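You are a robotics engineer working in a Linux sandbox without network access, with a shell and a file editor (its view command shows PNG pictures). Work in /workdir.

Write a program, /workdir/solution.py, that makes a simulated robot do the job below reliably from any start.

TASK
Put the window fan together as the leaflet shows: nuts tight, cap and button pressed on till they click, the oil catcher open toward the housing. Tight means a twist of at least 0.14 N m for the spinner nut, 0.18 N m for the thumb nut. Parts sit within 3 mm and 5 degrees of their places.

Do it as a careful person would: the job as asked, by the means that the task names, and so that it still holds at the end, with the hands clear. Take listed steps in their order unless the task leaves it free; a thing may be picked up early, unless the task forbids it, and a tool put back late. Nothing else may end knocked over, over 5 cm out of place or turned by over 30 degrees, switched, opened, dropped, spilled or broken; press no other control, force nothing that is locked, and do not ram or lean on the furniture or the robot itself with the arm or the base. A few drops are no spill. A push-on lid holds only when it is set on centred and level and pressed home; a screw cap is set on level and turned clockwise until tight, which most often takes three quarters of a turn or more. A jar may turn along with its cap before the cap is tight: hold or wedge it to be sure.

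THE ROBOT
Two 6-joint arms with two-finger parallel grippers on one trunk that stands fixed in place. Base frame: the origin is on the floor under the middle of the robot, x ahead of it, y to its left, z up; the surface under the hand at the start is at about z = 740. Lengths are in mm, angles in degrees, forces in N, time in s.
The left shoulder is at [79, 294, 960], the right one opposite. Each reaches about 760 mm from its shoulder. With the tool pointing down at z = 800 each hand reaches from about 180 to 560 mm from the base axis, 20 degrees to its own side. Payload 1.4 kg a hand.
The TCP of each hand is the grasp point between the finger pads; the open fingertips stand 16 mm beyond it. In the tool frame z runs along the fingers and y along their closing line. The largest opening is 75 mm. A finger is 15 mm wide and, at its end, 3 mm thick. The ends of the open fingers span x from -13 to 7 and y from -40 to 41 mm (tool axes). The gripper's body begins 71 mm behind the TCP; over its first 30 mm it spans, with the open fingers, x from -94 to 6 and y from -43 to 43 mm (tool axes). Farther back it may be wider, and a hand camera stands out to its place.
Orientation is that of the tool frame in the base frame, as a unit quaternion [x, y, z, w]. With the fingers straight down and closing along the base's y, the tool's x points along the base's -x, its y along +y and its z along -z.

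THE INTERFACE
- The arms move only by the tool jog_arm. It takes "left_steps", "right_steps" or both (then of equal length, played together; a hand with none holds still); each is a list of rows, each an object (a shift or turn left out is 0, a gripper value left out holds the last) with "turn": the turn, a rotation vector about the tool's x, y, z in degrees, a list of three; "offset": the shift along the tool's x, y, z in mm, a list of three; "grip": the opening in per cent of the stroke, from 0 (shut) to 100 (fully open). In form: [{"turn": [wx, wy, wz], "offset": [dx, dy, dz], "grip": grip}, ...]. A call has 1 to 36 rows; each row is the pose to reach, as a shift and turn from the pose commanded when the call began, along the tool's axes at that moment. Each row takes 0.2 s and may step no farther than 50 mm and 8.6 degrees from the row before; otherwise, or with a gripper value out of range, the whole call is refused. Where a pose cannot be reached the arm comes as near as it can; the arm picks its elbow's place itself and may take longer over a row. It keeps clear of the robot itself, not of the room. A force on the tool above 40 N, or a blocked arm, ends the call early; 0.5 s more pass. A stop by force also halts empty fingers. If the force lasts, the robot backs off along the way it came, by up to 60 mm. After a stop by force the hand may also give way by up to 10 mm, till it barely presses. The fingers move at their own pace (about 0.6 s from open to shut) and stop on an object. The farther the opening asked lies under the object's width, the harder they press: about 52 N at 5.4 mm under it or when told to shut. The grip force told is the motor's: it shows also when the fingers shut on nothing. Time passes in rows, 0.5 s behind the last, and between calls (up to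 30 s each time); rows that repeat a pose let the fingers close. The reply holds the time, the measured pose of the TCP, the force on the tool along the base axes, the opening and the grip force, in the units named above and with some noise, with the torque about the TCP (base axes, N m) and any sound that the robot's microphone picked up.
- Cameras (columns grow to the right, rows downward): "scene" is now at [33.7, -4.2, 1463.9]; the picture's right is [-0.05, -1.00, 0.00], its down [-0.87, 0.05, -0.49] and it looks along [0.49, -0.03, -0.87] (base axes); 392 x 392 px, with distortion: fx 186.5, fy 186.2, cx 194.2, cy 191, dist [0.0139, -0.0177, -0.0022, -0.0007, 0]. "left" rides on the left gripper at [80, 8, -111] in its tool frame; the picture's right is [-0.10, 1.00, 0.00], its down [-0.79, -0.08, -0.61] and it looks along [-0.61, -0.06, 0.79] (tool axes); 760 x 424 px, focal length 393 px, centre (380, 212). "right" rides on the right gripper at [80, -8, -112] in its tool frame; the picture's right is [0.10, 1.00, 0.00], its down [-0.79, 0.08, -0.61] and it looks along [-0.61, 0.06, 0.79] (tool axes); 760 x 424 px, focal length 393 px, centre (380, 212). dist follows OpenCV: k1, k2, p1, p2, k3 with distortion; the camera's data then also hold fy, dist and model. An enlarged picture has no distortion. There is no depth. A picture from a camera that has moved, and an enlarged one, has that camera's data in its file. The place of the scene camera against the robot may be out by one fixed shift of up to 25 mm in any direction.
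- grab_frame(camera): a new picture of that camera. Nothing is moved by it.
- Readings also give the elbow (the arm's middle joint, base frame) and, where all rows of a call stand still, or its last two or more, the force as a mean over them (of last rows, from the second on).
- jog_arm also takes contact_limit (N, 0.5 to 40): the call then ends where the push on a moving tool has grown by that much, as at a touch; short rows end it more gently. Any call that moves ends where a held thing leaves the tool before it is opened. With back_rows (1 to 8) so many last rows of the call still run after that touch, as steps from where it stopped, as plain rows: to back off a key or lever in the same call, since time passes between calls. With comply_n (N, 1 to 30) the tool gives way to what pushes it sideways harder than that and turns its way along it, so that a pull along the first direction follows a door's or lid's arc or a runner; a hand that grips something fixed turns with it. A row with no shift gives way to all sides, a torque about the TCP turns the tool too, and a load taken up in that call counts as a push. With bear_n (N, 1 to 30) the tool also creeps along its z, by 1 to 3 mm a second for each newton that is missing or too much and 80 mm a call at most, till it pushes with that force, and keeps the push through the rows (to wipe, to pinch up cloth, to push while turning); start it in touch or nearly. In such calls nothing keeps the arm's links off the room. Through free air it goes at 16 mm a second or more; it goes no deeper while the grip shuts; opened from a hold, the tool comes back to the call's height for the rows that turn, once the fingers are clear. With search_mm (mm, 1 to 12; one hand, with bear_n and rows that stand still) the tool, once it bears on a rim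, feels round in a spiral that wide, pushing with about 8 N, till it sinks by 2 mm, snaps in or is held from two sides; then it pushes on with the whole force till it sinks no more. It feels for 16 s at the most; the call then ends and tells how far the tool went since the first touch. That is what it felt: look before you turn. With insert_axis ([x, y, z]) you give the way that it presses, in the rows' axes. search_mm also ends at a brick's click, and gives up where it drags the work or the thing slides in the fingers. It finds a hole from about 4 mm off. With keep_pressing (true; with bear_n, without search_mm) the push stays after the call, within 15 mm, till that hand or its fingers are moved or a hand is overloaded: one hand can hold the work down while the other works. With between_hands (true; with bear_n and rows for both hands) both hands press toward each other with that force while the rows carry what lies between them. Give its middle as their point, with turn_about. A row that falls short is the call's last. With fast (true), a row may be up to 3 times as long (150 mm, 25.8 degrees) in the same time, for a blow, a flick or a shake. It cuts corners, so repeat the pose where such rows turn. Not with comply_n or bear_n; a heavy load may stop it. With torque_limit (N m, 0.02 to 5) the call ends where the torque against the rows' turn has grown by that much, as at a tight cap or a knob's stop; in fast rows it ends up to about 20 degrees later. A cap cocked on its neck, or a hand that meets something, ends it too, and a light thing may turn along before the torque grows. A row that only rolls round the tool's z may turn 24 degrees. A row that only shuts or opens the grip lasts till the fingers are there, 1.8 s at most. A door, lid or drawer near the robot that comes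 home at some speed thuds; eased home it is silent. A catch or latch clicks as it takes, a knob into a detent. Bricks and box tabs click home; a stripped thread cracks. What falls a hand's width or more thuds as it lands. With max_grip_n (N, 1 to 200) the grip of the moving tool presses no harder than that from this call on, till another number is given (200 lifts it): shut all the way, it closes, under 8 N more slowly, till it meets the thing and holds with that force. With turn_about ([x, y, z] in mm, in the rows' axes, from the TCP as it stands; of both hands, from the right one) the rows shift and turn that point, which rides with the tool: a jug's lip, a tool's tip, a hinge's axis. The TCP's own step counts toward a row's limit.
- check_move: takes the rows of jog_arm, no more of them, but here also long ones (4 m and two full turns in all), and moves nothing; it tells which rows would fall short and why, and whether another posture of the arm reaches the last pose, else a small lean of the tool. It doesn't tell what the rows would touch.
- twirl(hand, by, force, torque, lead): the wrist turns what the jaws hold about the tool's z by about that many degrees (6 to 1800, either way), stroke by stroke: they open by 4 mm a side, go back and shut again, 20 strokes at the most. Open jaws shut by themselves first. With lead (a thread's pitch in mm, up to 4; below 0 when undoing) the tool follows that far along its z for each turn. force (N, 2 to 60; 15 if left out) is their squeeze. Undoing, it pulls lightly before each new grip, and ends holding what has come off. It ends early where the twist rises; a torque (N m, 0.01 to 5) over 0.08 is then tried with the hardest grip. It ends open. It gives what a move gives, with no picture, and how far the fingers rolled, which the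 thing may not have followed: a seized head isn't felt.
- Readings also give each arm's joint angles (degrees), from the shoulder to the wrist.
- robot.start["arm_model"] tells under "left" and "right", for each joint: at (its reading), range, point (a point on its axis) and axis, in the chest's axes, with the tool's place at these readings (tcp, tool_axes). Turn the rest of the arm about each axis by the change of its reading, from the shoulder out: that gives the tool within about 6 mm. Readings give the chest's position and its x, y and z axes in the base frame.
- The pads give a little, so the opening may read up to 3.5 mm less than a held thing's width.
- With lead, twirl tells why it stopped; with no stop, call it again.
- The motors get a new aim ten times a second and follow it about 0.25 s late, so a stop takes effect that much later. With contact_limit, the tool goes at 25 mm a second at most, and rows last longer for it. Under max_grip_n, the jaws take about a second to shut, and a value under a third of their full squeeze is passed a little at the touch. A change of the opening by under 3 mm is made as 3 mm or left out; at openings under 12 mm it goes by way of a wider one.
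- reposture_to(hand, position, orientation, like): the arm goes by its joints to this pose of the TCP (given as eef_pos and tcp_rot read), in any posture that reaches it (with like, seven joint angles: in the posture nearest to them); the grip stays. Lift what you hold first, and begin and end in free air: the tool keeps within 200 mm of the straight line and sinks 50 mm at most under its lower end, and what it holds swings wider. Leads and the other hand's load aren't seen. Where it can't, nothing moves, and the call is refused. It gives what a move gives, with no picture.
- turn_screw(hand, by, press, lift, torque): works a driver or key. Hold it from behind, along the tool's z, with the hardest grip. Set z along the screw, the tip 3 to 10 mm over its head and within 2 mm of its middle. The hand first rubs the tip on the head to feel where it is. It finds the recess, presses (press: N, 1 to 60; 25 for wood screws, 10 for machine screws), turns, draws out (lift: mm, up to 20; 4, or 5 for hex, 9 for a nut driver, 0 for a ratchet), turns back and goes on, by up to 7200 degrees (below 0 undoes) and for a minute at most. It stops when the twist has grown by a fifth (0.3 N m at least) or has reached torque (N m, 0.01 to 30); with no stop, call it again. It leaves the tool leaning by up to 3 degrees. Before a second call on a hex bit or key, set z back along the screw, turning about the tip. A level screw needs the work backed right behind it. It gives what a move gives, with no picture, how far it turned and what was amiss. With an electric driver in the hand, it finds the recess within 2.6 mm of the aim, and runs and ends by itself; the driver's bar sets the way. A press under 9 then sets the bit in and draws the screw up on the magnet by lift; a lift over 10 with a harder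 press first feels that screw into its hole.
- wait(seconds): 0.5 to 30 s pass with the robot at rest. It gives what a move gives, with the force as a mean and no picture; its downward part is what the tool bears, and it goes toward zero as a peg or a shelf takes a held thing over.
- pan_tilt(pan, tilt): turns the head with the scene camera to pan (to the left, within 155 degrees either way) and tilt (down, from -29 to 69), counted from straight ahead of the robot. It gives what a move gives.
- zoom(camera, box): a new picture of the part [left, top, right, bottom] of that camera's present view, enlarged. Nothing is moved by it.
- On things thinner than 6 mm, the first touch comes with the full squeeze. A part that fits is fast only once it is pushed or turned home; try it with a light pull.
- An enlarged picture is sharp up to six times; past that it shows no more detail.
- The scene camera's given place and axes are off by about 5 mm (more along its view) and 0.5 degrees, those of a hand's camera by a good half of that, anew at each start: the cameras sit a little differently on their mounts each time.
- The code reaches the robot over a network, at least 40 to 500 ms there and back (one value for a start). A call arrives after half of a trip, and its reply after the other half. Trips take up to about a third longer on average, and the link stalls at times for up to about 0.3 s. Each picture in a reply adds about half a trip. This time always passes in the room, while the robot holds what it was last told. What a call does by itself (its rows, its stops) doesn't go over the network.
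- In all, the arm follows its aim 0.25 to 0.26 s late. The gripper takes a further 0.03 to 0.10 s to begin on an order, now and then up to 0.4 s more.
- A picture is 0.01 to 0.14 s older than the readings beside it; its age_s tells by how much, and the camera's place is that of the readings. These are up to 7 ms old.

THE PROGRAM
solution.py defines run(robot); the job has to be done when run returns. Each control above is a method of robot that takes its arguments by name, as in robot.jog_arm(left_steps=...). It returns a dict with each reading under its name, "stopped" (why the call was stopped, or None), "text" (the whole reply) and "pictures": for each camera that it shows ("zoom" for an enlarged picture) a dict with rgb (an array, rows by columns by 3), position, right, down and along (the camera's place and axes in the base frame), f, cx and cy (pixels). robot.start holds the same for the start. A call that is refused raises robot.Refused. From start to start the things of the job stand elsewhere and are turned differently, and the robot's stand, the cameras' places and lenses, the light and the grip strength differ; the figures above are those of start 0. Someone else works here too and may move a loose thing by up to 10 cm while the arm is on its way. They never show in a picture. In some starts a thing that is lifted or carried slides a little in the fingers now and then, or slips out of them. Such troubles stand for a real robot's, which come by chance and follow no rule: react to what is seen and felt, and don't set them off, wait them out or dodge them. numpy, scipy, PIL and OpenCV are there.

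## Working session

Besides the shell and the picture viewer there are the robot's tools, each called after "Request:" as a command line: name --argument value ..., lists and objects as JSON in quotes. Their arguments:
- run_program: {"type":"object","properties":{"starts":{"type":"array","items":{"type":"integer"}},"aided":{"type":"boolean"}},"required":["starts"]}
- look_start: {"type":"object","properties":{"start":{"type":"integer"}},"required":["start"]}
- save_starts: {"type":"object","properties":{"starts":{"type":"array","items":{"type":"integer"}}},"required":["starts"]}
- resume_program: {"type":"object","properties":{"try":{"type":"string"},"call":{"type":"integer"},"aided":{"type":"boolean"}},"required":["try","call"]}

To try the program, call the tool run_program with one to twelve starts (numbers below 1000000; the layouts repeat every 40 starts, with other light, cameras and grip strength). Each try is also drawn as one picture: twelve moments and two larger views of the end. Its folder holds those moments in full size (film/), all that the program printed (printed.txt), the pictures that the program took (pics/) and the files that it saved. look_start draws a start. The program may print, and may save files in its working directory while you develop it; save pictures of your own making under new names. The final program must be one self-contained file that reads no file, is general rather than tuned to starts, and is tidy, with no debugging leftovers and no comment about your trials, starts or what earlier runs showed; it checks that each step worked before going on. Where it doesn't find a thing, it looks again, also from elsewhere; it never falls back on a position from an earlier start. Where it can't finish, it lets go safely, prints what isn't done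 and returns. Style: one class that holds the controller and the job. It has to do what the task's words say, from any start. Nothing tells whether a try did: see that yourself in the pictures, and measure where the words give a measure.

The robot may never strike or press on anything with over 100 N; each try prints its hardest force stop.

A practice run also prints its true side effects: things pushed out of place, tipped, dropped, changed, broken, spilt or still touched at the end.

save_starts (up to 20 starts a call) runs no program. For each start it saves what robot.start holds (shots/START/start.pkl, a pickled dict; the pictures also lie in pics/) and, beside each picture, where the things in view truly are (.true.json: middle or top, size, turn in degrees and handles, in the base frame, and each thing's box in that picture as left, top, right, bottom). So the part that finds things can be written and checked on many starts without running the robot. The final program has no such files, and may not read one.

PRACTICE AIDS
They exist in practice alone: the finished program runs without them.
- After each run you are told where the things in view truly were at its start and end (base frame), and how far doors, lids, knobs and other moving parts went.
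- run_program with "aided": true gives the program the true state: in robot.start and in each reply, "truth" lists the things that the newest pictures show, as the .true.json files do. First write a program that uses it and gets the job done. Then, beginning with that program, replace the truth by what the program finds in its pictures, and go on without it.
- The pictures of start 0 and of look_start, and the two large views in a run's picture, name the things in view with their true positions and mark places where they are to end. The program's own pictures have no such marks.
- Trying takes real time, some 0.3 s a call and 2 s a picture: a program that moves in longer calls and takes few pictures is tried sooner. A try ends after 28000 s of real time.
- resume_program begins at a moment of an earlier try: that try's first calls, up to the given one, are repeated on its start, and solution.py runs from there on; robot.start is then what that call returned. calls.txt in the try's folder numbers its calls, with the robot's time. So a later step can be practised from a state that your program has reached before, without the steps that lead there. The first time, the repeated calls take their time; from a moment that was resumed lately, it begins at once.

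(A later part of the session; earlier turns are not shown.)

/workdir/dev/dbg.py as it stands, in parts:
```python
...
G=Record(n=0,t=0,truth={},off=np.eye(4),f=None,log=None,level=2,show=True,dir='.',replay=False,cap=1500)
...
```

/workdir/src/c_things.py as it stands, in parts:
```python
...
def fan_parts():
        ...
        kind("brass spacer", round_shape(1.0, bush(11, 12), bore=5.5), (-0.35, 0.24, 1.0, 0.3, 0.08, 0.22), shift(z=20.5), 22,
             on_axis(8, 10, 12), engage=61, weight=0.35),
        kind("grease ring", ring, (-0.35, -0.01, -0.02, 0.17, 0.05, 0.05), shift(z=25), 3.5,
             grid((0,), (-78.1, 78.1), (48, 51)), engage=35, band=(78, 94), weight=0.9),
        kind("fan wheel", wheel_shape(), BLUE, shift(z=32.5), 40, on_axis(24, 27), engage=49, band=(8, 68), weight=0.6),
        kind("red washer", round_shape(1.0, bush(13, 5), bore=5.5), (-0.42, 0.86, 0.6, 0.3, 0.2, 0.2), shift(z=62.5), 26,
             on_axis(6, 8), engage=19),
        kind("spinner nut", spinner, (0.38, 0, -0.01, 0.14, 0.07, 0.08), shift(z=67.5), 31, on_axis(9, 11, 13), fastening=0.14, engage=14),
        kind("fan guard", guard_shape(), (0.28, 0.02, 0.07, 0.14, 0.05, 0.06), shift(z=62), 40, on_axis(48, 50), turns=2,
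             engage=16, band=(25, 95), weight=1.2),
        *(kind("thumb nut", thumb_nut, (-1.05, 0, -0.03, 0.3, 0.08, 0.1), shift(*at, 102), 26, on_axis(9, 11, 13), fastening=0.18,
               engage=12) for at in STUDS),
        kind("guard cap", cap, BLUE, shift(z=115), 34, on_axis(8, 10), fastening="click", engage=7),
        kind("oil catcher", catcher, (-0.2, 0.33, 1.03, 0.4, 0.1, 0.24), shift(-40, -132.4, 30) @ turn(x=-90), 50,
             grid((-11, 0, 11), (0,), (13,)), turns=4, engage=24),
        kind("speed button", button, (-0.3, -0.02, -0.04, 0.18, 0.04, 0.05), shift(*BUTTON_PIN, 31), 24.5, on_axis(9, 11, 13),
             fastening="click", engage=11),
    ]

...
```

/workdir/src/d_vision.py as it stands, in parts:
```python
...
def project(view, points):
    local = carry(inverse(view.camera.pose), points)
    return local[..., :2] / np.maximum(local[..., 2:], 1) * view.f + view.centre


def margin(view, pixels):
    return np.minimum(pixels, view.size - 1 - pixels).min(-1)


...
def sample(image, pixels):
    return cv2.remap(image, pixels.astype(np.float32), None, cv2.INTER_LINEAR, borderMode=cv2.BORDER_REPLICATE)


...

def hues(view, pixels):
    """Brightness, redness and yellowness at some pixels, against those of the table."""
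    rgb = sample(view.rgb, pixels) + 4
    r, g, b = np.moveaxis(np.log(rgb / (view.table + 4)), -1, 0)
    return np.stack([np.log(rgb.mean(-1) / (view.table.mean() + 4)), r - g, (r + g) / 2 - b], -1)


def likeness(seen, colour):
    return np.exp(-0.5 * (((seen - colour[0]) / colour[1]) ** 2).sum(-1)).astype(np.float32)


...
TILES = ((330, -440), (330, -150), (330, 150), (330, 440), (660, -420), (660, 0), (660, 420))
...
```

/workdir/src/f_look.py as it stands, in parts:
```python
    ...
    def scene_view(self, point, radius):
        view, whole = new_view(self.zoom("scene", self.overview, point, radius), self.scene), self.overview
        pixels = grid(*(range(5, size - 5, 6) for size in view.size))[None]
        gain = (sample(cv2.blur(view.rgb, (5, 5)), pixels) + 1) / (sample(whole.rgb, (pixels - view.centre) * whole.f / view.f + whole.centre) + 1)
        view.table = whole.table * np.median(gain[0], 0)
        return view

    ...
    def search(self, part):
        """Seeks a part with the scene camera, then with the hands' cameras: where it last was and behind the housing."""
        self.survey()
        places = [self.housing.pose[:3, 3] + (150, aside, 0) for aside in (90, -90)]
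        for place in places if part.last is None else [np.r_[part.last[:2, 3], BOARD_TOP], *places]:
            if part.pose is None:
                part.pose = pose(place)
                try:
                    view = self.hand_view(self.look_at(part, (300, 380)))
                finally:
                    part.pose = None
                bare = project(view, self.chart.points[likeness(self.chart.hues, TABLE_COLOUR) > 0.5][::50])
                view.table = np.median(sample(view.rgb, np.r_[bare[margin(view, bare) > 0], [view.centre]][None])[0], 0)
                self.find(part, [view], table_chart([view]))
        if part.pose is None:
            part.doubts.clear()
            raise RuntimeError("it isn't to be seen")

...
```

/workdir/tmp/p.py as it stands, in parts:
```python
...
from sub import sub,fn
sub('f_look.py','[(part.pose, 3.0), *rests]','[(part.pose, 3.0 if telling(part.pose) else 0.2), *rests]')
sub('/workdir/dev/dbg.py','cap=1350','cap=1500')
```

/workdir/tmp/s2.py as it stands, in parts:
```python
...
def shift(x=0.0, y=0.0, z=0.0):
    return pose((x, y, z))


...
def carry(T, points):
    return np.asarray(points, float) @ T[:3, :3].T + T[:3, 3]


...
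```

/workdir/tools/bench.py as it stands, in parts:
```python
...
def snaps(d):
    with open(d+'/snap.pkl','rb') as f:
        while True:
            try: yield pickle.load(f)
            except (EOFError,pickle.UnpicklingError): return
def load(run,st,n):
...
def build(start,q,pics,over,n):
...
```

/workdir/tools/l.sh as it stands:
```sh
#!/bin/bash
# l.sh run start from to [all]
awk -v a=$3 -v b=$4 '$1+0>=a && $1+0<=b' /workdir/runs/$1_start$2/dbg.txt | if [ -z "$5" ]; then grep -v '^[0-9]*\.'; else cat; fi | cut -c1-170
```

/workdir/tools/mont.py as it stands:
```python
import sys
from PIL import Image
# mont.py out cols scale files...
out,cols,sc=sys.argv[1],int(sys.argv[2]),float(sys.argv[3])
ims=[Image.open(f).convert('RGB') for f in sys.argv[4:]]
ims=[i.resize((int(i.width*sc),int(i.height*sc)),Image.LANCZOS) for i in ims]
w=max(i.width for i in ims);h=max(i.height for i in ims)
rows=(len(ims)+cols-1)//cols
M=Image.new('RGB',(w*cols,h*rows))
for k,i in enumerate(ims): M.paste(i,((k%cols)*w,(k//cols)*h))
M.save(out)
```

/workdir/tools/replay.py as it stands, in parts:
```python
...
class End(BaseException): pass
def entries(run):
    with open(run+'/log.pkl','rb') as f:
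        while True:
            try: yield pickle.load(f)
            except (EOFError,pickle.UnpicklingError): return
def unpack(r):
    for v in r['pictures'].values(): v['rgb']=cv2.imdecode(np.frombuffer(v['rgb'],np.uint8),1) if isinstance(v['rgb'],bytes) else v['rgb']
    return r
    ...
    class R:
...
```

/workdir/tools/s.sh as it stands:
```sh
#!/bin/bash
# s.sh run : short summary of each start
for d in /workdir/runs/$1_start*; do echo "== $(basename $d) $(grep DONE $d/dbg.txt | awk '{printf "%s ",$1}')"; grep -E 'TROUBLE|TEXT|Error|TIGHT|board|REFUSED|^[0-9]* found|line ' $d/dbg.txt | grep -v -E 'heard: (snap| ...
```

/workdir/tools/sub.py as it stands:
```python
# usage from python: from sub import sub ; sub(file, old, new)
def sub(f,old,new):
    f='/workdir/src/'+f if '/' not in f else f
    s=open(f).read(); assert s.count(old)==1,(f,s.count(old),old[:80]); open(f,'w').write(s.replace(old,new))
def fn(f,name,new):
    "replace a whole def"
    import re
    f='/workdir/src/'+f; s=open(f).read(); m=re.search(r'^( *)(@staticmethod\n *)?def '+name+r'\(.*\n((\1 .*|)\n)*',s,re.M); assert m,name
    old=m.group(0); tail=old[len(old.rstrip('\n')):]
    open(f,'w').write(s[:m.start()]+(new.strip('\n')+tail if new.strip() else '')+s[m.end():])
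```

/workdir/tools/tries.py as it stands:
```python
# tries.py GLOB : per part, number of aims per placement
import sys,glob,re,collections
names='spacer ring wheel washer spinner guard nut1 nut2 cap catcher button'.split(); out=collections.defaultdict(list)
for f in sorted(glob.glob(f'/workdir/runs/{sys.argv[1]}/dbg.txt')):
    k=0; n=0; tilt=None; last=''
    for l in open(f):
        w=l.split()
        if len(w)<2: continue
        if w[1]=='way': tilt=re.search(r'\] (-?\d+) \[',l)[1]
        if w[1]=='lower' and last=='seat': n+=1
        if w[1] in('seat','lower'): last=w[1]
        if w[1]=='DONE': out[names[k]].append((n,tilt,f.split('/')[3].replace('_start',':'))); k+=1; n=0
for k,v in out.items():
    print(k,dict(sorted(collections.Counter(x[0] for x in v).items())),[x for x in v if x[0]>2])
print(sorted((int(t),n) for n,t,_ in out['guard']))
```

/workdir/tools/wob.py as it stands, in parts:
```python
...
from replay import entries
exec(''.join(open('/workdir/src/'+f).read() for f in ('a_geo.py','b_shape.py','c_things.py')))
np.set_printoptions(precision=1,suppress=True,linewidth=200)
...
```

```bash
cd /workdir; cp solution.py old/sol021.py; cp -r src old/src021; tools/s.sh 021 130 | grep -v "END\|held thing left"; tools/l.sh 021 40 280 480 all | grep -v "settle\|spot [^s]\|spot spee\|found [^s]\|found spee\|  free\|shove\|lower\|watch\|seat" | cut -c1-150 | head -70
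```

```text
== 021_start40 208 264 313 344 
20 found fan guard 0.00 NONE
20 found spinner nut 0.10 [ 616.5 -388.9 766.1] tilt 84 dir -40 yaw -51.2
90 found fan guard 0.00 NONE
90 found spinner nut 0.16 [ 616.4 -389.1 766.1] tilt 84 dir -42 yaw -50.5
120 found fan guard 0.00 NONE
120 found spinner nut 0.16 [ 624.8 -388. 763.3] tilt 0 dir 43 yaw 0.0
147 TROUBLE it isn't where it was
160 found fan guard 0.00 NONE
223 TROUBLE the arm was stopped on its way
235 found fan guard 0.00 NONE
350 TROUBLE it isn't where it was
363 found fan guard 0.00 NONE
363 found spinner nut 0.07 [ 615.9 -390.7 766.1] tilt 86 dir -23 yaw -28.4
== 021_start43 194 232 264 298 447 478 666 781 811 859 894 
145 TROUBLE it isn't where it was
== 021_start44 174 202 239 272 416 450 649 771 798 845 883 
== 021_start45 183 213 271 302 428 456 624 765 790 837 864 
231 TROUBLE the arm was stopped on its way
== 021_start46 171 198 232 263 420 447 649 783 813 844 876 
== 021_start49 140 192 224 276 409 434 606 738 765 819 847 
146 TROUBLE it isn't where it was
== 021_start51 183 214 250 279 458 483 664 786 812 857 907 
305 TROUBLE the hand doesn't get to its place
314 TROUBLE no hand can take it as it lies
864 TROUBLE it isn't where it was
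== 021_start52 155 184 228 282 430 455 763 874 901 939 987 
288 TROUBLE it isn't where it was
582 TROUBLE it doesn't go on
== 021_start54 172 198 231 282 451 483 684 837 921 973 1009 
19 found fan guard 0.19 [ 626.6 -254.3 780.5] tilt 1 dir 152 yaw 91.6
925 TEXT ["left hand out of reach, approached as far as the arm can: row 11 (row 11: the arm would meet the robot's body; short by
927 TROUBLE the arm was stopped on its way
928 TEXT ["left hand out of reach, approached as far as the arm can: row 1 (row 1: the arm would meet the robot's body; short by 6
930 TROUBLE the arm was stopped on its way
== 021_start56 145 177 225 258 419 638 867 1004 1031 1082 1113 
181 TROUBLE it isn't where it was
194 found housing 0.16 [455.9 40.8 804.5] tilt 0 dir 138 yaw -93.5
529 TROUBLE it doesn't go on
== 021_start61 201 229 258 289 440 472 628 760 787 844 878 
797 TROUBLE it isn't where it was
== 021_start63 245 274 303 327 466 497 693 852 888 923 952 
177 TROUBLE the arm was stopped on its way
201 TROUBLE the arm was stopped on its way
292   jiggle 47.52 [0.3 2.1 47.5 -0.1 -0.1 0.2] 
313  gap [-0.4 0. 0.6] 0.53 
313 DONE fan wheel  t 678.70
313 plan red washer 6.71 direct 6.71 pick 3.46 place 1.67 True
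313   way left [0. 0. 6.] 35 [-14. 75. 38. 32. 4. 6.] [-40. 44. 84. 16. -1. -2.]
317.   options 0/-64:64,0.92 0/-68:64,0.92 0/-63:64,0.92
317 inspect red washer 0.92 [670.7 134. 759.6] tilt 0 dir -64 yaw -0.0
320  gripped 24.50 [0.8 -0.3 1. -0. -0.3 0.2]
322 held red washer 0.95 [-0.55 0.01 0.16 0.1 0.17 -0.26] 24.50
338   jiggle 15.07 [-0. -0.5 15.1 -0.1 -0.3 0. ] 
344  gap [0.2 -0. -0.3] 0.34 
344 DONE red washer  t 737.40
344 plan spinner nut 18.31 direct inf pick 2.20 place 3.52 False
344   way right [0. 0. 9.] 110 [-8. 67. 51. 41. 5. 15.] [-15. 40. 99. 38. 18. 77.]
349.   options 91/65:20,0.51 85/122:9,0.45 92/-109:6,0.38
349 MISS spinner nut 0.51
350.   options 88/-114:13,0.48 91/-68:9,0.43 94/86:8,0.46
350 MISS spinner nut 0.58
350 TROUBLE it isn't where it was
363.   spot spinner nut [624.82 -396.64] match 0.65 colour 0.34
363.   spot spinner nut [357.5 -191. ] match 0.92 colour 0.11
363.   spot spinner nut [620. -390.5] match 0.59 colour 0.34
363.   spot spinner nut [368. 572.5] match 0.38 colour 0.51
363.   spot spinner nut [402.5 572.5] match 0.60 colour 0.48
363 found spinner nut 0.07 [ 615.9 -390.7 766.1] tilt 86 dir -23 yaw -28.4
363 look right 2.88 [-9. 28. 112. 3. 1. -21.]
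366.   options 93/92:25,0.63 92/-86:24,0.60 92/126:14,0.54
366 MISS spinner nut 0.63
367.   options 87/-88:21,0.54 93/-18:19,0.53 91/85:19,0.47
367 MISS spinner nut 0.54
367 TROUBLE it isn't where it was
379.   spot spinner nut [624.82 -396.67] match 0.64 colour 0.34
379.   spot spinner nut [357.5 -191. ] match 0.92 colour 0.11
379.   spot spinner nut [620. -390.5] match 0.64 colour 0.34
379.   spot spinner nut [369.5 572.5] match 0.41 colour 0.53
379.   spot spinner nut [402.5 571. ] match 0.59 colour 0.50
379 found spinner nut 0.05 [399.3 576. 756. ] tilt 72 dir -5 yaw -2.7
379 look left 3.29 [27. 51. 75. 63. -33. -103.]
382.   options 88/-88:-2,0.33 102/100:-2,0.32 87/146:-5,0.32
382 MISS spinner nut 0.34
383.   options 76/-13:-0,0.37 76/-14:-1,0.37 76/-14:-0,0.36
383 MISS spinner nut 0.37
383 TROUBLE it isn't where it was
396.   spot spinner nut [399.8 576.72] match 0.57 colour 0.47
396.   spot spinner nut [357.5 -191. ] match 0.91 colour 0.11
396.   spot spinner nut [620. -390.5] match 0.54 colour 0.34
396.   spot spinner nut [369.5 572.5] match 0.41 colour 0.46
396 found spinner nut 0.00 NONE
396 look left 3.64 [40. 9. 115. 36. 1. 3.]
398.   options 0/-145:-13,0.21 93/86:-10,0.23 180/33:-17,0.17
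398.   spot spinner nut [400.11 576.54] match 0.21 colour 0.01
398.   options 0/-18:-3,0.38 180/162:-10,0.31 85/-123:1,0.26
398.   spot spinner nut [932. 473.5] match 0.38 colour 0.55
398.   options 91/-66:10,0.48 0/134:-11,0.18 95/-15:-12,0.18
398.   spot spinner nut [776. 673.] match 0.48 colour 0.39
398.   options 91/-66:8,0.48 0/129:-11,0.18 92/24:-16,0.18
398.   spot spinner nut [737. 656.5] match 0.48 colour 0.36
398.   options 90/-66:11,0.48 0/-98:-10,0.19 91/-155:-15,0.18
398.   spot spinner nut [800. 682.] match 0.48 colour 0.39
398 found spinner nut 0.00 NONE
398 look left 4.17 [-19. 41. 74. 37. 10. 61.]
401.   options 0/0:0,0.00 180/0:0,0.00 90/0:0,0.00
401.   spot spinner nut [398.73 577.53] match 0.00 colour 0.00
401.   options 107/113:33,0.67 180/-138:20,0.63 0/88:9,0.47
401.   spot spinner nut [683. -374.] match 0.67 colour 0.29
401.   options 180/130:17,0.71 91/142:18,0.67 105/56:14,0.64
401.   spot spinner nut [929. -179.] match 0.71 colour 0.50
401.   options 107/-43:22,0.63 0/57:13,0.63 180/-118:16,0.51
401.   spot spinner nut [870.5 -128. ] match 0.63 colour 0.32
401.   options 0/0:0,0.00 180/0:0,0.00 90/0:0,0.00
```

```bash
cd /workdir && cat tools/bench.py; ls tools; ls runs/021_start40/pics | head -24 | tr '\n' ' '; grep "^20\.\? " runs/021_start40/dbg.txt | grep -v options | cut -c1-110 | grep "guard \|spinner\|found"
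```

```text
# from bench import * ; s=load('013',2,633) -> controller in the state just before call n; picture calls give the logged pictures from n on
import sys,glob,pickle,time; sys.path.insert(0,'/workdir/tools')
from replay import entries,unpack
exec(compile(''.join(open(f).read() for f in sorted(glob.glob('/workdir/src/*.py')))+open('/workdir/dev/dbg.py').read(),'all','exec'))
G.f=sys.stdout; G.dir='/workdir/tmp'
def snaps(d):
    with open(d+'/snap.pkl','rb') as f:
        while True:
            try: yield pickle.load(f)
            except (EOFError,pickle.UnpicklingError): return
def load(run,st,n):
    d=glob.glob(f'/workdir/runs/{run}_start{st}')[0]; q=[x for x in snaps(d) if x['n']<=n][-1]; pics=[]; over=None
    for k,(name,kw,r) in enumerate(entries(d)):
        if k==0: start=unpack(r)
        elif k<n and name=='grab_frame' and kw['camera']=='scene': over=r
        elif k>=n:
            if name not in('zoom','grab_frame'): break
            pics.append(unpack(r))
    return build(start,q,pics,over,n)
def build(start,q,pics,over,n):
    def pic(**kw):
        r=pics.pop(0) if len(pics)>1 else pics[0]; _note(r); p=list(r['pictures'].values())[0]
        return {**r,'pictures':{k:p for k in('zoom','left','right','scene')}}
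    s=FanAssembly(Record(start=start,zoom=pic,grab_frame=pic)); G.n,G.off,G.truth=n,q['off'],q['truth']
    for p,(T,pl) in zip(s.parts,q['parts']): p.pose,p.placed,p.done=T,pl,pl
    for a,v in zip(s.arms,q['arms']): vars(a).update(v); a.held=s.parts[v['held'][0]] if v['held'] else None
    shape=add_box(new_shape(6.0),(*-BOARD_HALF,0),(*BOARD_HALF,10),1.0)
    s.housing.pose=q['housing']; s.boards=[Record(shape=shape,pose=T,home=h,middle=UP) for T,h in q['boards']]; s.scene=guess(None,q['scene'],[1]*6)
    s.fixtures[0].pose=q['fixtures'][0]
    for T in q['fixtures'][1:]: s.fixtures.append(Record(shape=add_solid(new_shape(),corners((175,-225,0),(315,225,330))),pose=T))
    s.overview=new_view(unpack(over)['pictures']['scene'],s.scene)
    s.overview.table=np.median(sample(s.overview.rgb,project(s.overview,grid(range(220,330,10),range(-450,450,10),(TABLE,)))[None])[0],0)
    s.chart=Record(hues=np.zeros(CHART_SIZE+(3,)),eye=np.array([34,0,1464.])); s.P={p.name.split()[-1]:p for p in s.parts}
    s.arm=min(s.arms,key=lambda a:abs(a.links[0])+(a.links[1]<0)*100)
    return s
aim_sum.py
bench.py
build.sh
c1.py
d2.py
depth.py
dry.py
f0.py
f1.py
f2.py
h1.py
h2.py
h3.py
j.py
k1.py
k2.py
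k3.py
k4.py
k5.py
k6.py
k7.py
l.sh
l1.py
lag.py
lay.py
mkcache.py
mkguard.py
mont.py
o1.py
p1.py
q1.py
raw.py
replay.py
s.sh
s1.py
s2.py
sub.py
t_aim.py
t_aim2.py
t_cal.py
t_gap.py
t_guard.py
t_held.py
t_hook.py
t_insp.py
t_open.py
t_rough.py
tr.py
tries.py
v1.py
v2.py
v3.py
wob.py
000_left.json 000_left.png 000_right.json 000_right.png 000_scene.json 000_scene.png 002_scene.json 002_scene.png 009_left.json 009_left.png 010_right.json 010_right.png 011_scene.json 011_scene.png 012_zoom.json 012_zoom.png 013_zoom.json 013_zoom.png 014_zoom.json 014_zoom.png 015_zoom.json 015_zoom.png 016_zoom.json 016_zoom.png 20.   spot fan guard [588.5 -372.5] match 0.84 colour 0.08
20.   spot fan guard [425. 620.5] match 0.17 colour 0.63
20 found fan guard 0.00 NONE
20. found grease ring 0.49 [676.7 304.5 776. ] tilt 0 dir 85 yaw -0.0
20. found fan wheel 0.58 [471.9 181.3 765. ] tilt 0 dir 90 yaw 0.0
20. found oil catcher 0.32 [350. 355.6 752.7] tilt 1 dir 150 yaw -93.0
20.   spot guard cap [333.5 -344. ] match 0.97 colour 0.96
20.   spot guard cap [438.5 221.5] match 0.60 colour 0.29
20. found guard cap 0.91 [ 336.9 -347.9 746.4] tilt 0 dir 116 yaw 0.0
20.   spot spinner nut [368. 572.5] match 0.44 colour 0.49
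20.   spot spinner nut [620. -390.5] match 0.58 colour 0.30
20.   spot spinner nut [402.5 572.5] match 0.59 colour 0.49
20.   spot spinner nut [357.5 -189.5] match 0.89 colour 0.07
20 found spinner nut 0.10 [ 616.5 -388.9 766.1] tilt 84 dir -40 yaw -51.2
20. found thumb nut 0.58 [ 408.9 -297.3 758.1] tilt 0 dir 131 yaw 0.0
20. found thumb nut 0.54 [ 384.5 -240.9 752.4] tilt 43 dir -180 yaw -180.0
20. found red washer 0.73 [670. 133.7 760.4] tilt 0 dir 97 yaw 0.0
20. found speed button 0.43 [ 492.2 -199.7 754.2] tilt 1 dir -84 yaw 118.7
20. found brass spacer 0.58 [258.9 256.4 745.7] tilt 0 dir 151 yaw -0.0
```

```bash
cd /workdir && python3 tools/mont.py tmp/m.png 4 0.9 runs/021_start40/pics/011_scene.png runs/021_start40/pics/013_zoom.png runs/021_start43/pics/011_scene.png runs/021_start54/pics/011_scene.png
```

```text
Traceback (most recent call last):
  File "/workdir/tools/mont.py", line 5, in <module>
    ims=[Image.open(f).convert('RGB') for f in sys.argv[4:]]
         ~~~~~~~~~~^^^
FileNotFoundError: [Errno 2] No such file or directory: 'runs/021_start43/pics/011_scene.png'
```

View /workdir/tmp/m.png

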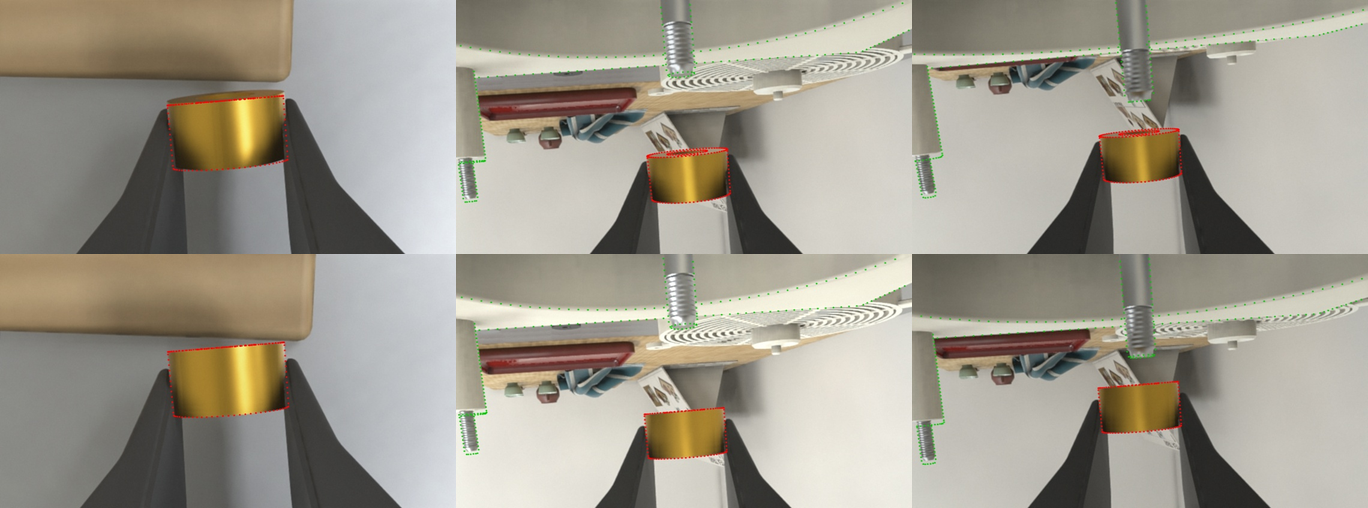

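```bash
cd /workdir/tools && cat > mksurvey.py <<'E'
# cache the first survey's pictures of each run, with the state after it
from bench import *
import os
os.makedirs('/workdir/tmp/sv',exist_ok=True)
for d in sorted(glob.glob('/workdir/runs/0[12]*_start*')):
    nm=os.path.basename(d)
    if nm<'016' or os.path.exists(f'/workdir/tmp/sv/{nm}.pkl') or not os.path.exists(d+'/snap.pkl'): continue
    pics=[]
    for k,(name,kw,r) in enumerate(entries(d)):
        if k==0: start=r
        elif name=='grab_frame' and kw['camera']=='scene': pics=[r]
        elif name=='zoom' and kw['camera']=='scene': pics.append(r)
        elif len(pics)>7: break
    q=None
    for x in snaps(d):
        q=x
        if x['n']>=k: break
    pickle.dump((start,q,pics,k),open(f'/workdir/tmp/sv/{nm}.pkl','wb')); print(nm,len(pics),k,q['n'],end='; ')
E
python3 mksurvey.py; cat > v4.py <<'E'
from bench import *
ims=[]
for nm in sys.argv[1:]:
    start,q,pics,k=pickle.load(open(f'/workdir/tmp/sv/{nm}.pkl','rb'))
    ims.append(np.hstack([cv2.resize(np.asarray(list(unpack(pics[i])['pictures'].values())[0]['rgb']),(392,392)) for i in (0,2,5)]))
cv2.imwrite('/workdir/tmp/m.png',np.vstack(ims)[...,::-1])
E
python3 v4.py 021_start40 021_start43
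```

```text
016_start0 12 21 23; 016_start1 12 20 20; 016_start13 12 20 20; 016_start15 12 21 23; 016_start2 12 20 20; 016_start5 12 21 23; 016_start8 12 20 20; 017_start10 12 21 23; 017_start11 12 20 20; 017_start15 12 21 23; 017_start17 12 20 20; 017_start19 12 20 20; 017_start3 12 21 23; 017_start4 12 20 20; 017_start6 12 19 20; 017_start7 12 21 23; 017_start9 12 21 23; 018_start12 12 20 20; 018_start14 12 20 20; 018_start15 12 21 23; 018_start16 12 20 20; 018_start18 12 21 23; 018_start19 12 20 20; 018_start41 12 19 20; 018_start42 12 20 20; 018_start47 12 21 23; 018_start48 12 20 20; 018_start50 12 21 23; 018_start53 12 20 20; 019_start20 12 20 20; 019_start21 12 21 23; 019_start22 12 20 20; 019_start23 12 20 20; 019_start24 12 20 20; 019_start25 12 19 20; 019_start26 12 20 20; 019_start27 12 19 20; 019_start28 12 21 23; 019_start29 12 21 23; 020_start55 12 21 23; 020_start58 12 21 23; 020_start61 12 20 20; 020_start63 12 20 20; 020_start66 12 19 20; 020_start68 12 21 23; 021_start40 12 21 23; 021_start43 12 21 23; 021_start44 12 21 23; 021_start45 12 21 23; 021_start46 12 20 20; 021_start49 12 21 23; 021_start51 12 20 20; 021_start52 12 21 23; 021_start54 12 20 20; 021_start56 12 20 20; 021_start61 12 20 20; 021_start63 12 20 20; 
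```

View /workdir/tmp/m.png

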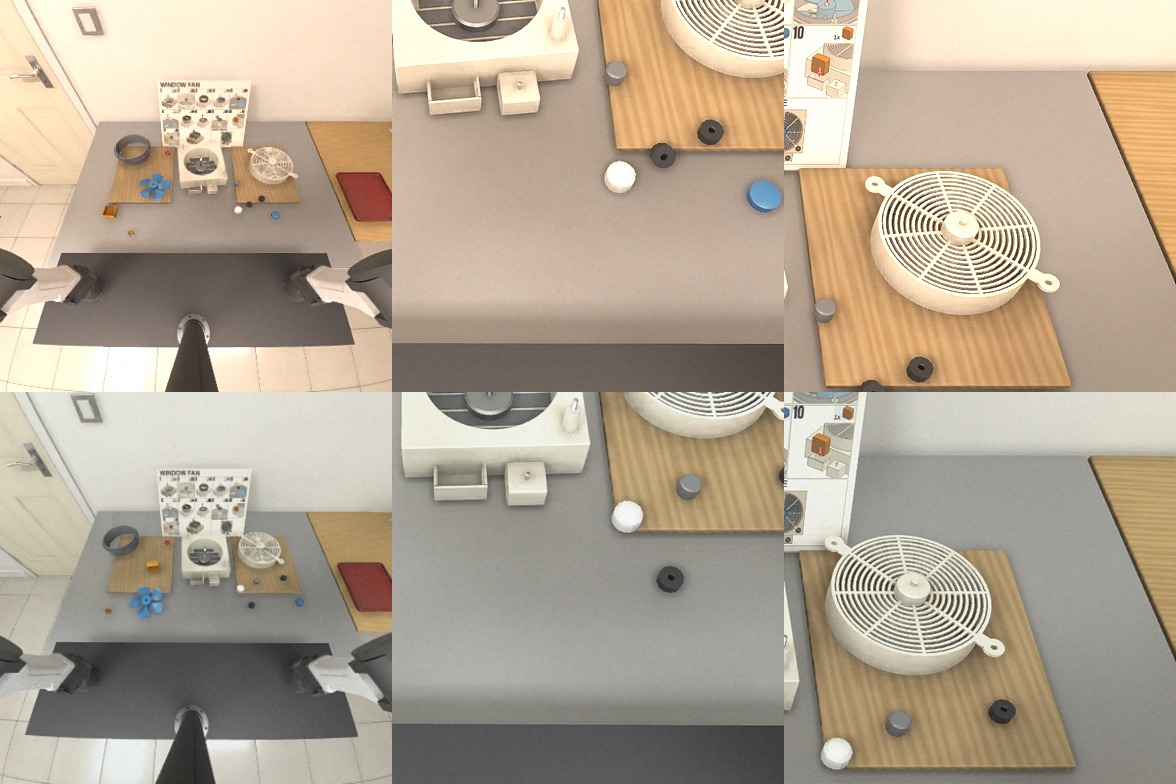

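```bash
cd /workdir/tools && cat > t_col.py <<'E'
import bench
from bench import *
import io,os
G.f=io.StringIO(); G.show=False; R={}
for f in sorted(glob.glob('/workdir/tmp/sv/*.pkl')):
    nm=os.path.basename(f)[:-4].replace('_start',':'); start,q,pics,k=pickle.load(open(f,'rb'))
    s=build(unpack(start),q,[unpack(p) for p in pics[1:8]],pics[0],k)
    tiles=[s.scene_view(np.r_[xy,750],200) for xy in TILES]
    if nm=='021:40': s.P['guard'].pose=shift(584,-366,750); s.parts[4].pose=shift(358,-191,740)
    R.setdefault('table',[]).append((nm,s.overview.table,0,0))
    for p in [s.housing,*s.parts]:
        if p.pose is None: continue
        face=carry(p.pose,p.middle+p.face); v=max(tiles,key=lambda t:margin(t,project(t,face.mean(0))))
        h=hues(v,project(v,face)[None])[0]; R.setdefault(p.name,[]).append((nm,np.median(h,0),likeness(h,p.colour).mean(),np.median(sample(v.rgb,project(v,face)[None])[0],0),h))
pickle.dump(R,open('/workdir/tmp/col.pkl','wb'))
for k,v in R.items():
    H=np.array([x[1] for x in v]); L=np.array([x[2] for x in v])
    print(k,'mean',H.mean(0),'sd',H.std(0),'min',H.min(0),'max',H.max(0),'L med',np.median(L).round(2))
    if k!='table': print('    ',*[f'{v[i][0]} {L[i]:.2f} {v[i][1]} {v[i][3].round()};' for i in np.argsort(L)[:3]])
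E
python3 t_col.py
```

```text
table mean [155.08 150.   144.9 ] sd [10.67 10.42 11.73] min [131.58 131.   123.02] max [180.17 174.23 172.04] L med 0.0
housing mean [0.39 0.02 0.07] sd [0.02 0.01 0.01] min [ 0.36 -0.01  0.05] max [0.45 0.02 0.08] L med 0.72
     021:49 0.57 [0.42 0.01 0.07] [234. 205. 172.]; 018:41 0.57 [ 0.39 -0.01  0.05] [253. 248. 230.]; 018:50 0.58 [0.41 0.   0.06] [251. 226. 198.];
brass spacer mean [-0.31  0.24  1.03] sd [0.05 0.01 0.03] min [-0.41  0.21  0.93] max [-0.2   0.26  1.09] L med 0.62
     019:23 0.39 [-0.23  0.24  1.06] [201. 151.  56.]; 020:63 0.43 [-0.36  0.25  1.02] [201. 150.  54.]; 021:63 0.43 [-0.35  0.25  0.99] [202. 151.  57.];
grease ring mean [-0.42 -0.   -0.02] sd [0.04 0.01 0.01] min [-0.51 -0.02 -0.04] max [-0.31  0.01  0.  ] L med 0.57
     021:49 0.48 [-0.51  0.01 -0.01] [91. 78. 70.]; 021:63 0.48 [-0.48 -0.01 -0.03] [101.  97.  97.]; 020:61 0.48 [-0.46  0.   -0.01] [103.  97.  92.];
fan wheel mean [-0.16 -0.44 -0.51] sd [0.04 0.01 0.01] min [-0.26 -0.46 -0.54] max [-0.08 -0.41 -0.48] L med 0.59
     016:2 0.50 [-0.13 -0.41 -0.48] [108. 161. 200.]; 017:3 0.51 [-0.09 -0.43 -0.5 ] [104. 165. 209.]; 021:43 0.51 [-0.08 -0.43 -0.51] [ 96. 151. 192.];
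red washer mean [-0.43  0.86  0.57] sd [0.02 0.01 0.01] min [-0.52  0.83  0.55] max [-0.38  0.88  0.6 ] L med 0.85
     018:41 0.80 [-0.44  0.84  0.55] [179.  72.  62.]; 016:1 0.81 [-0.44  0.87  0.58] [149.  57.  46.]; 016:0 0.81 [-0.45  0.83  0.55] [153.  65.  55.];
spinner nut mean [ 0.36 -0.02 -0.03] sd [0.06 0.03 0.03] min [ 0.21 -0.11 -0.15] max [0.51 0.05 0.03] L med 0.83
     021:40 0.06 [ 0.31 -0.11 -0.15] [255. 255. 254.]; 018:50 0.17 [ 0.28 -0.09 -0.1 ] [255. 255. 250.]; 020:66 0.34 [ 0.34 -0.07 -0.1 ] [255. 255. 252.];
fan guard mean [0.19 0.01 0.06] sd [0.05 0.01 0.02] min [ 0.07 -0.06  0.  ] max [0.27 0.03 0.1 ] L med 0.42
     021:40 0.09 [ 0.2  -0.06  0.  ] [238. 227. 200.]; 018:16 0.17 [ 0.18 -0.02  0.01] [228. 220. 205.]; 020:66 0.25 [0.09 0.   0.06] [213. 198. 174.];
thumb nut mean [-0.85  0.   -0.03] sd [0.05 0.01 0.01] min [-0.97 -0.01 -0.05] max [-0.6   0.02 -0.  ] L med 0.7
     019:20 0.36 [-0.6  -0.01 -0.04] [97. 96. 98.]; 021:40 0.60 [-0.76 -0.01 -0.05] [93. 84. 80.]; 016:0 0.60 [-0.77 -0.01 -0.05] [81. 83. 86.];
guard cap mean [-0.16 -0.49 -0.54] sd [0.04 0.02 0.01] min [-0.31 -0.51 -0.56] max [-0.08 -0.43 -0.5 ] L med 0.96
     020:63 0.76 [-0.08 -0.47 -0.52] [108. 167. 218.]; 021:63 0.76 [-0.09 -0.47 -0.52] [107. 167. 218.]; 018:42 0.77 [-0.09 -0.46 -0.51] [ 98. 153. 199.];
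oil catcher mean [-0.18  0.32  1.03] sd [0.16 0.05 0.09] min [-0.55  0.2   0.8 ] max [0.05 0.39 1.17] L med 0.65
     019:22 0.28 [0.04 0.21 0.81] [252. 204.  94.]; 021:44 0.33 [0.05 0.2  0.8 ] [248. 208.  96.]; 021:54 0.39 [-0.15  0.28  0.88] [219. 154.  73.];
speed button mean [-0.19 -0.02 -0.04] sd [0.05 0.   0.01] min [-0.32 -0.02 -0.05] max [-0.11  0.   -0.02] L med 0.67
     020:55 0.39 [-0.19  0.   -0.02] [122. 118. 119.]; 016:15 0.42 [-0.2  -0.01 -0.02] [130. 123. 120.]; 018:15 0.44 [-0.22 -0.01 -0.02] [129. 121. 118.];
```

```bash
cd /workdir && python3 - <<'E'
import sys,re; sys.path.insert(0,'/workdir/tools')
from sub import sub, fn
fn('d_vision.py','hues','''
def hues(view, pixels):
    """Brightness, redness and yellowness at some pixels, against those of the table. What is overexposed counts as white."""
    rgb = sample(view.rgb, pixels)
    ratios = (rgb + 4) / (view.table + 4)
    ratios += ((rgb - 225) / 25).clip(0, 1) * (ratios.max(-1, keepdims=True) - ratios)
    r, g, b = np.moveaxis(np.log(ratios), -1, 0)
    return np.stack([np.log(ratios.mean(-1)), r - g, (r + g) / 2 - b], -1)
''')
sub('c_things.py','(0.28, 0.02, 0.07, 0.14, 0.05, 0.06)','(0.27, 0.01, 0.06, 0.16, 0.06, 0.07)')
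sub('c_things.py','(-1.05, 0, -0.03, 0.3, 0.08, 0.1)','(-0.95, 0, -0.03, 0.3, 0.08, 0.1)')
sub('f_look.py','''        """Seeks a part with the scene camera, then with the hands' cameras: where it last was and behind the housing."""
''','''        """Seeks a part anew, less sure of its colour; also with the hands' cameras, where it last was and behind the housing."""
        part.colour = part.colour * [[1.0], [1.15]]
''')
E
cd tools; python3 t_col.py | grep -A1 "spinner\|fan guard\|housing\|catcher"; cd ..; for a in "40 208 226" "45 222 234" "63 160 204" "54 918 936"; do echo "-- $a"; tools/l.sh 021 $a | cut -c1-230| grep -v "seat\|watch"; done; grep TEXT runs/021_start54/dbg.txt | grep body | cut -c1-420
```

```text
housing mean [0.39 0.01 0.07] sd [0.02 0.01 0.01] min [0.35 0.   0.04] max [0.45 0.02 0.08] L med 0.72
     021:49 0.57 [0.42 0.01 0.07] [234. 205. 172.]; 018:41 0.59 [0.39 0.   0.04] [253. 248. 230.]; 017:9 0.60 [0.42 0.01 0.07] [199. 188. 163.];
--
spinner nut mean [ 0.38 -0.   -0.  ] sd [0.05 0.01 0.01] min [ 0.22 -0.02 -0.02] max [0.51 0.02 0.02] L med 0.96
     018:41 0.52 [0.22 0.   0.  ] [254. 254. 255.]; 019:21 0.60 [0.51 0.   0.01] [218. 217. 212.]; 017:10 0.65 [0.26 0.   0.  ] [254. 240. 230.];
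fan guard mean [0.19 0.01 0.06] sd [0.05 0.01 0.02] min [0.07 0.   0.01] max [0.27 0.03 0.1 ] L med 0.48
     019:28 0.37 [0.07 0.03 0.1 ] [172. 159. 142.]; 018:50 0.38 [0.13 0.02 0.08] [191. 176. 154.]; 019:21 0.38 [0.19 0.03 0.09] [164. 157. 141.];
--
oil catcher mean [-0.2   0.32  1.03] sd [0.17 0.05 0.09] min [-0.58  0.2   0.8 ] max [0.04 0.39 1.17] L med 0.66
     019:22 0.28 [0.03 0.21 0.81] [252. 204.  94.]; 021:44 0.33 [0.04 0.2  0.8 ] [248. 208.  96.]; 021:54 0.38 [-0.17  0.28  0.88] [219. 154.  73.];
-- 40 208 226
208  gap [0.3 0.1 -0.4] 0.29 
208 DONE brass spacer  t 476.00
208 plan grease ring 4.35 direct 4.35 pick 2.41 place 1.43 True
208   way left [0. 78.1 48. ] -10 [6. 68. 41. 68. 11. -103.] [-32. 46. 77. 54. 11. -95.]
213 inspect grease ring 0.97 [678.3 304.6 775.6] tilt 0 dir -125 yaw 0.0
217  gripped 2.80 [0.4 -0. 0.4 0.1 0.2 0.2]
219 held grease ring 0.98 [-3.55 0.14 1.63 -0.43 -0.05 -1.29] 2.80
221 TEXT ['stopped in row 12 (left hand): the held thing left the tool; the commanded pose is now the measured one']
223 TROUBLE the arm was stopped on its way
-- 45 222 234
225  gripped 38.30 [-0.3 0.3 1. 0.1 0.2 0.1]
227 held fan wheel 0.95 [0.1 0.02 -1.86 0.19 0.61 -0.1 ] 38.30
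229 TEXT ['stopped in row 6 (right hand): the held thing left the tool; the commanded pose is now the measured one']
231 TROUBLE the arm was stopped on its way
-- 63 160 204
164 plan brass spacer 8.82 direct 8.82 pick 0.91 place 1.45 True
164   way left [0. 0. 8.] 55 [56. 43. 118. 26. 35. -76.] [-17. 44. 104. 2. 51. 54.]
167 inspect brass spacer 1.00 [349.1 480.3 751.7] tilt 89 dir 135 yaw 118.4
171  gripped 20.50 [-0.1 0.1 0.8 -0. 0. 0. ]
173 held brass spacer 1.00 [-0.27 -0.1 -0.28 -0.01 -0.95 -0.2 ] 20.50
175 TEXT ['stopped in row 4 (left hand): the held thing left the tool; the commanded pose is now the measured one']
177 TROUBLE the arm was stopped on its way
189 plan brass spacer 3.01 direct 3.01 pick 1.31 place 1.45 True
189   way left [0. 0. 10.] 0 [34. 38. 109. 33. 1. -46.] [-25. 54. 71. 55. 2. -100.]
192 inspect brass spacer 0.99 [363.6 463.1 746.5] tilt 1 dir -53 yaw 0.0
195  gripped 20.50 [-0.6 -0.7 -0.1 -0. -0.2 -0. ]
197 held brass spacer 0.96 [-0.77 -0.03 0.15 0.22 0.34 -0.15] 20.50
199 TEXT ['stopped in row 5 (left hand): the held thing left the tool; the commanded pose is now the measured one']
201 TROUBLE the arm was stopped on its way
-- 54 918 936
921  gap [0.3 -0.1 0.8] 2.33 
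921 DONE guard cap  t 1819.00
921 look left 3.63 [-4. -33. 142. 53. 0. 2.]
925 TEXT ["left hand out of reach, approached as far as the arm can: row 11 (row 11: the arm would meet the robot's body; short by 12.0 mm and 3.0 degrees)"]
927 TROUBLE the arm was stopped on its way
927 look left 3.63 [-4. -33. 142. 53. 0. 2.]
928 TEXT ["left hand out of reach, approached as far as the arm can: row 1 (row 1: the arm would meet the robot's body; short by 6.0 mm and 1.0 degrees)"]
930 TROUBLE the arm was stopped on its way
930 look left 4.08 [14. 5. 127. 45. 20. -10.]
932 inspect oil catcher 0.92 [353.7 285. 765.9] tilt 88 dir -174 yaw 95.9
932 plan oil catcher 8.03 direct inf pick 0.91 place 2.93 False
932   way left [-11. 0. 13.] -90 [-3. 35. 114. 35. 0. -6.] [-8. 40. 102. 40. 0. 85.]
935 inspect oil catcher 0.87 [352.4 284.9 766.1] tilt 89 dir -174 yaw 95.9
925 TEXT ["left hand out of reach, approached as far as the arm can: row 11 (row 11: the arm would meet the robot's body; short by 12.0 mm and 3.0 degrees)"]
928 TEXT ["left hand out of reach, approached as far as the arm can: row 1 (row 1: the arm would meet the robot's body; short by 6.0 mm and 1.0 degrees)"]
```

```bash
cd /workdir && for a in "51 279 335" "52 455 500" "56 419 470"; do echo "-- $a"; tools/l.sh 021 $a | cut -c1-150| grep -v "watch"; done; python3 tools/tries.py '021*'
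```

```text
-- 51 279 335
279  seat using 0.88 242 [-0.7 -0.6 -0.6 -0.3] part 0.96 [0.6 -0.7 -4.1 -0. 0. 0. ]
279  gap [-0.1 -0.3 0.4] 0.39 
279 DONE red washer  t 614.10
279 plan spinner nut 4.80 direct 4.80 pick 1.13 place 3.12 True
279   way right [0. 0. 9.] 0 [-3. 36. 112. 32. -0. 46.] [22. 59. 52. 70. -1. 50.]
284 inspect spinner nut 0.86 [ 386.6 -283.7 752.3] tilt 0 dir -175 yaw 0.0
289  gripped 30.40 [-0.9 0.9 1.2 -0.2 -0.1 0.1]
291 held spinner nut 0.73 [-0.36 0.23 -0.19 0.41 -0.04 -0.24] 30.40
297  seat using 0.86 273 [-0.6 0.1 -0.8 0. ] part 0.73 [-0. -0. -0. -0.6 1. 0.3]
300  seat using 0.85 249 [-0.8 -0. -0.9 -0. ] part 0.66 [2.3 -0.1 6. -1.6 -29. 0.3]
305 TROUBLE the hand doesn't get to its place
314 plan spinner nut inf direct inf pick inf place 3.13 True
314 TROUBLE no hand can take it as it lies
326 look right 2.54 [-1. 15. 130. 18. -11. -33.]
329 inspect spinner nut 0.89 [ 387.1 -281. 753.6] tilt 0 dir -138 yaw -0.0
329 plan spinner nut 4.54 direct 4.54 pick 1.09 place 3.13 True
329   way right [0. 0. 9.] 5 [5. 34. 115. 27. -4. -35.] [29. 50. 67. 63. -6. -92.]
332 inspect spinner nut 0.91 [ 386.8 -281.4 752.9] tilt 0 dir -112 yaw 0.0
335  gripped 30.30 [0.8 0.7 0.5 -0.3 0.4 -0.1]
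-- 52 455 500
455  seat using 0.95 26 [-0. -0.1 -0.6 -0. ] part 0.79 [0. -0.1 -0.4 -0.2 -0.1 -0. ]
455  gap [0.3 -0.2 -0.5] 0.30 
455 DONE fan guard  t 841.30
455 plan thumb nut 10.65 direct 10.65 pick 1.22 place 6.93 True
455   way right [0. 0. 11.] 35 [-7. 40. 107. 7. 21. 36.] [26. 60. 44. 45. -20. -29.]
458 inspect thumb nut 0.97 [ 499.2 -390.2 759.3] tilt 0 dir 86 yaw -0.0
461  gripped 25.40 [1.3 -0.4 1.1 0.1 -0.1 -0.1]
463 held thumb nut 0.98 [-0.24 0.16 1.38 0.03 -0.41 -0.08] 25.40
469  seat using 0.85 54 [-0.5 -0.5 -0.9 -0.1] guard 0.89 244 [0.4 -0.9 -1.2 -0.4] part 0.89 [-0. 0. 0. -0.1 -0. 0.2]
476  seat using 0.83 58 [0. -0.4 -0.1 -0. ] guard 0.90 288 [0.9 -0.8 -0.3 -0.3] part 0.92 [-0. -0. 0. 0.1 0.1 -0.2]
482   lower 13.50 17.38 [-0.3 -1. 17.4 -0.2 -0.1 -0.1] 
483   lower 8.50 10.96 [-0.2 -3. 11. -0.6 -0.2 -0.1] 
484   lower 6 10.77 [-0.1 -3. 10.8 -0.9 -0.2 -0.2] 
485   lower 4 11.18 [0. -3.5 11.2 -1. -0.3 -0.3] 
487   jiggle 11.55 [-1.1 -4.2 11.6 -1. -0.3 -0.2] 
494  seat using 0.81 52 [-0.5 -0. 0. -0. ] guard 0.91 293 [0.2 -0.7 -1.2 -0.3] part 0.90 [-0.1 -0. 0. 0. 0.1 -0. ]
499   lower 9.80 13.76 [1. -1.1 13.8 -0.5 -0.4 -0.2] 
500   lower 6 13.83 [1. -1.2 13.8 -0.6 -0.4 -0.2] 
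-- 56 419 470
419  seat using 0.89 223 [-1.9 0.2 0.3 0.1] part 0.92 [-1.1 0.1 1.6 -0.3 0. -0. ]
419  gap [0.3 0.2 1. ] 0.35 
419 DONE spinner nut  t 749.50
419 plan fan guard 7.58 direct 7.58 pick 4.33 place 1.97 True
419   way right [0. 0. 50.] 35 [-0. 68. 42. 36. -2. 5.] [31. 49. 65. 39. -26. -37.]
425 inspect fan guard 0.84 [ 662.6 -294.6 779.2] tilt 0 dir 100 yaw 7.9
432  gripped 38.50 [3.3 -0.9 -2.3 0. 1. 0.2]
434 held fan guard 0.78 [0.99 0.17 -5.8 -0.08 1.45 -0.09] 38.50
438  seat using 0.00 0 [0. -0. 0. 0.] part 0.74 [-0.1 0. 0. 0. -0. 0. ]
440  seat using 0.00 0 [0. -0. 0. 0.] part 0.72 [0. -0. -0. -0. -0. -0.]
443   lower 13.27 15.36 [1. -0.3 15.4 0. -0.1 0. ] 
444   lower 8.27 14.42 [1.1 -0.4 14.4 0. -0.2 -0. ] 
446   jiggle 15.37 [4.1 -1.1 15.3 -0.4 -1.1 0.1] 
448  seat using 0.00 0 [0. -0. 0. 0.] part 0.76 [0. 0. 0. -0.1 0.9 0. ]
454   lower 12.13 15.89 [-0.3 -1. 15.9 -0.2 0.1 -0.2] 
455   lower 7.13 15.02 [-0.1 -1. 15. -0.4 0. -0.2] 
457   jiggle 15.68 [2.3 -3.5 15.7 -1.1 -0.5 0.3] 
460  seat using 0.00 0 [0. -0. 0. 0.] part 0.74 [0. -0. 0. -0.1 0.4 -0. ]
466   lower 12.88 17.80 [2.6 -0.4 17.8 -0.2 -0.4 -0. ] 
467   lower 7.88 16.58 [3.3 -1.4 16.6 -0.4 -0.5 -0. ] 
468   lower 2.88 14.91 [3.3 -1.2 14.9 -0.4 -0.5 -0.1] 
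469   lower -1.80 14.56 [6. -3.9 14.5 -1. -1.1 -0.1] 
spacer {1: 12} []
ring {1: 12} []
wheel {1: 9, 2: 3} []
washer {1: 9, 2: 3} []
spinner {1: 10, 2: 1} []
guard {1: 10, 14: 1} [(14, '40', '021:56')]
nut1 {1: 8, 2: 2, 9: 1} [(9, '35', '021:52')]
nut2 {1: 10, 2: 1} []
cap {1: 10, 4: 1} [(4, '-10', '021:54')]
catcher {1: 11} []
button {1: 10, 2: 1} []
[(15, 1), (20, 1), (25, 1), (25, 1), (25, 1), (25, 1), (25, 1), (30, 1), (35, 1), (35, 1), (40, 14)]
```

```bash
cd /workdir && python3 tools/mont.py tmp/m.png 3 0.6 runs/021_start51/o0291_held.jpg runs/021_start51/o0297_seat1.jpg runs/021_start51/o0300_seat1.jpg runs/021_start56/o0425_inspect.jpg runs/021_start56/o0434_held.jpg runs/021_start56/o0440_seat0.jpg; tools/l.sh 021 56 529 640 | cut -c1-130| grep -v "watch\|lower"
```

```text
529   jiggle 15.43 [2.6 0.4 15.4 0.1 -0.5 -0.2] 
529 TROUBLE it doesn't go on
539 plan fan guard 9.30 direct 9.30 pick 4.45 place 1.93 True
539   way right [0. 0. 50.] 40 [-4. 69. 41. 35. -15. -14.] [29. 54. 56. 52. -39. -59.]
543 inspect fan guard 0.87 [ 663.6 -293.1 779.7] tilt 1 dir 112 yaw 8.4
551  gripped 38.50 [-1.7 -1.3 0.2 0.1 -0.2 0. ]
553 held fan guard 0.73 [0.91 0.15 -0.43 0.01 0. 0.07] 38.50
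558  seat using 0.00 0 [-0. 0. 0. 0.] part 0.81 [-0. 0. 0. 0. 0. -0.]
561  seat using 0.00 0 [-0. 0. 0. 0.] part 0.80 [0. -0. 0. 0. 0. 0.]
571   jiggle 17.63 [3.1 -5.1 17.6 -1. -1. -0.2] 
574  seat using 0.00 0 [-0. 0. 0. 0.] part 0.83 [-0. 0. 0. 0. 0.8 0.1]
582   jiggle 15.56 [2.1 1.9 15.5 0. -0.9 0.3] 
585  seat using 0.00 0 [-0. 0. 0. 0.] part 0.81 [0. -0. 0.1 0.1 0.8 0.1]
594   jiggle 15.80 [2. 0. 15.8 -0.1 -0.5 -0.2] 
598  seat using 0.00 0 [-0. 0. 0. 0.] part 0.82 [-0. -0. 0. 0.1 0.4 0.1]
607   jiggle 15.08 [4.1 -1.6 15.1 -0.5 -0.9 0.2] 
610  seat using 0.00 0 [-0. 0. 0. 0.] part 0.81 [0. -0. 0.1 0. 1.4 0.2]
619   jiggle 17.34 [0.8 1.4 17.3 0.1 -0.3 0.1] 
621   jiggle 16.94 [-2.2 7.4 17. 1.2 0.3 0.1] 
626  seat using 0.00 0 [-0. 0. 0. 0.] part 0.81 [-0.1 -0. -0. 0.2 0.3 -0. ]
638  seat using 0.49 23 [-0.2 -0.1 -0.6 0. ] part 0.78 [-0.3 0.2 0.1 -0.2 0.7 0.1]
638  gap [3.9 0.8 -1.1] 0.30 
638 DONE fan guard  t 1087.30
638 plan thumb nut 11.81 direct inf pick 1.17 place 6.15 False
638   way right [0. 0. 11.] 0 [-3. 45. 93. 42. -2. -70.] [53. 43. 98. 38. -2. -3.]
```

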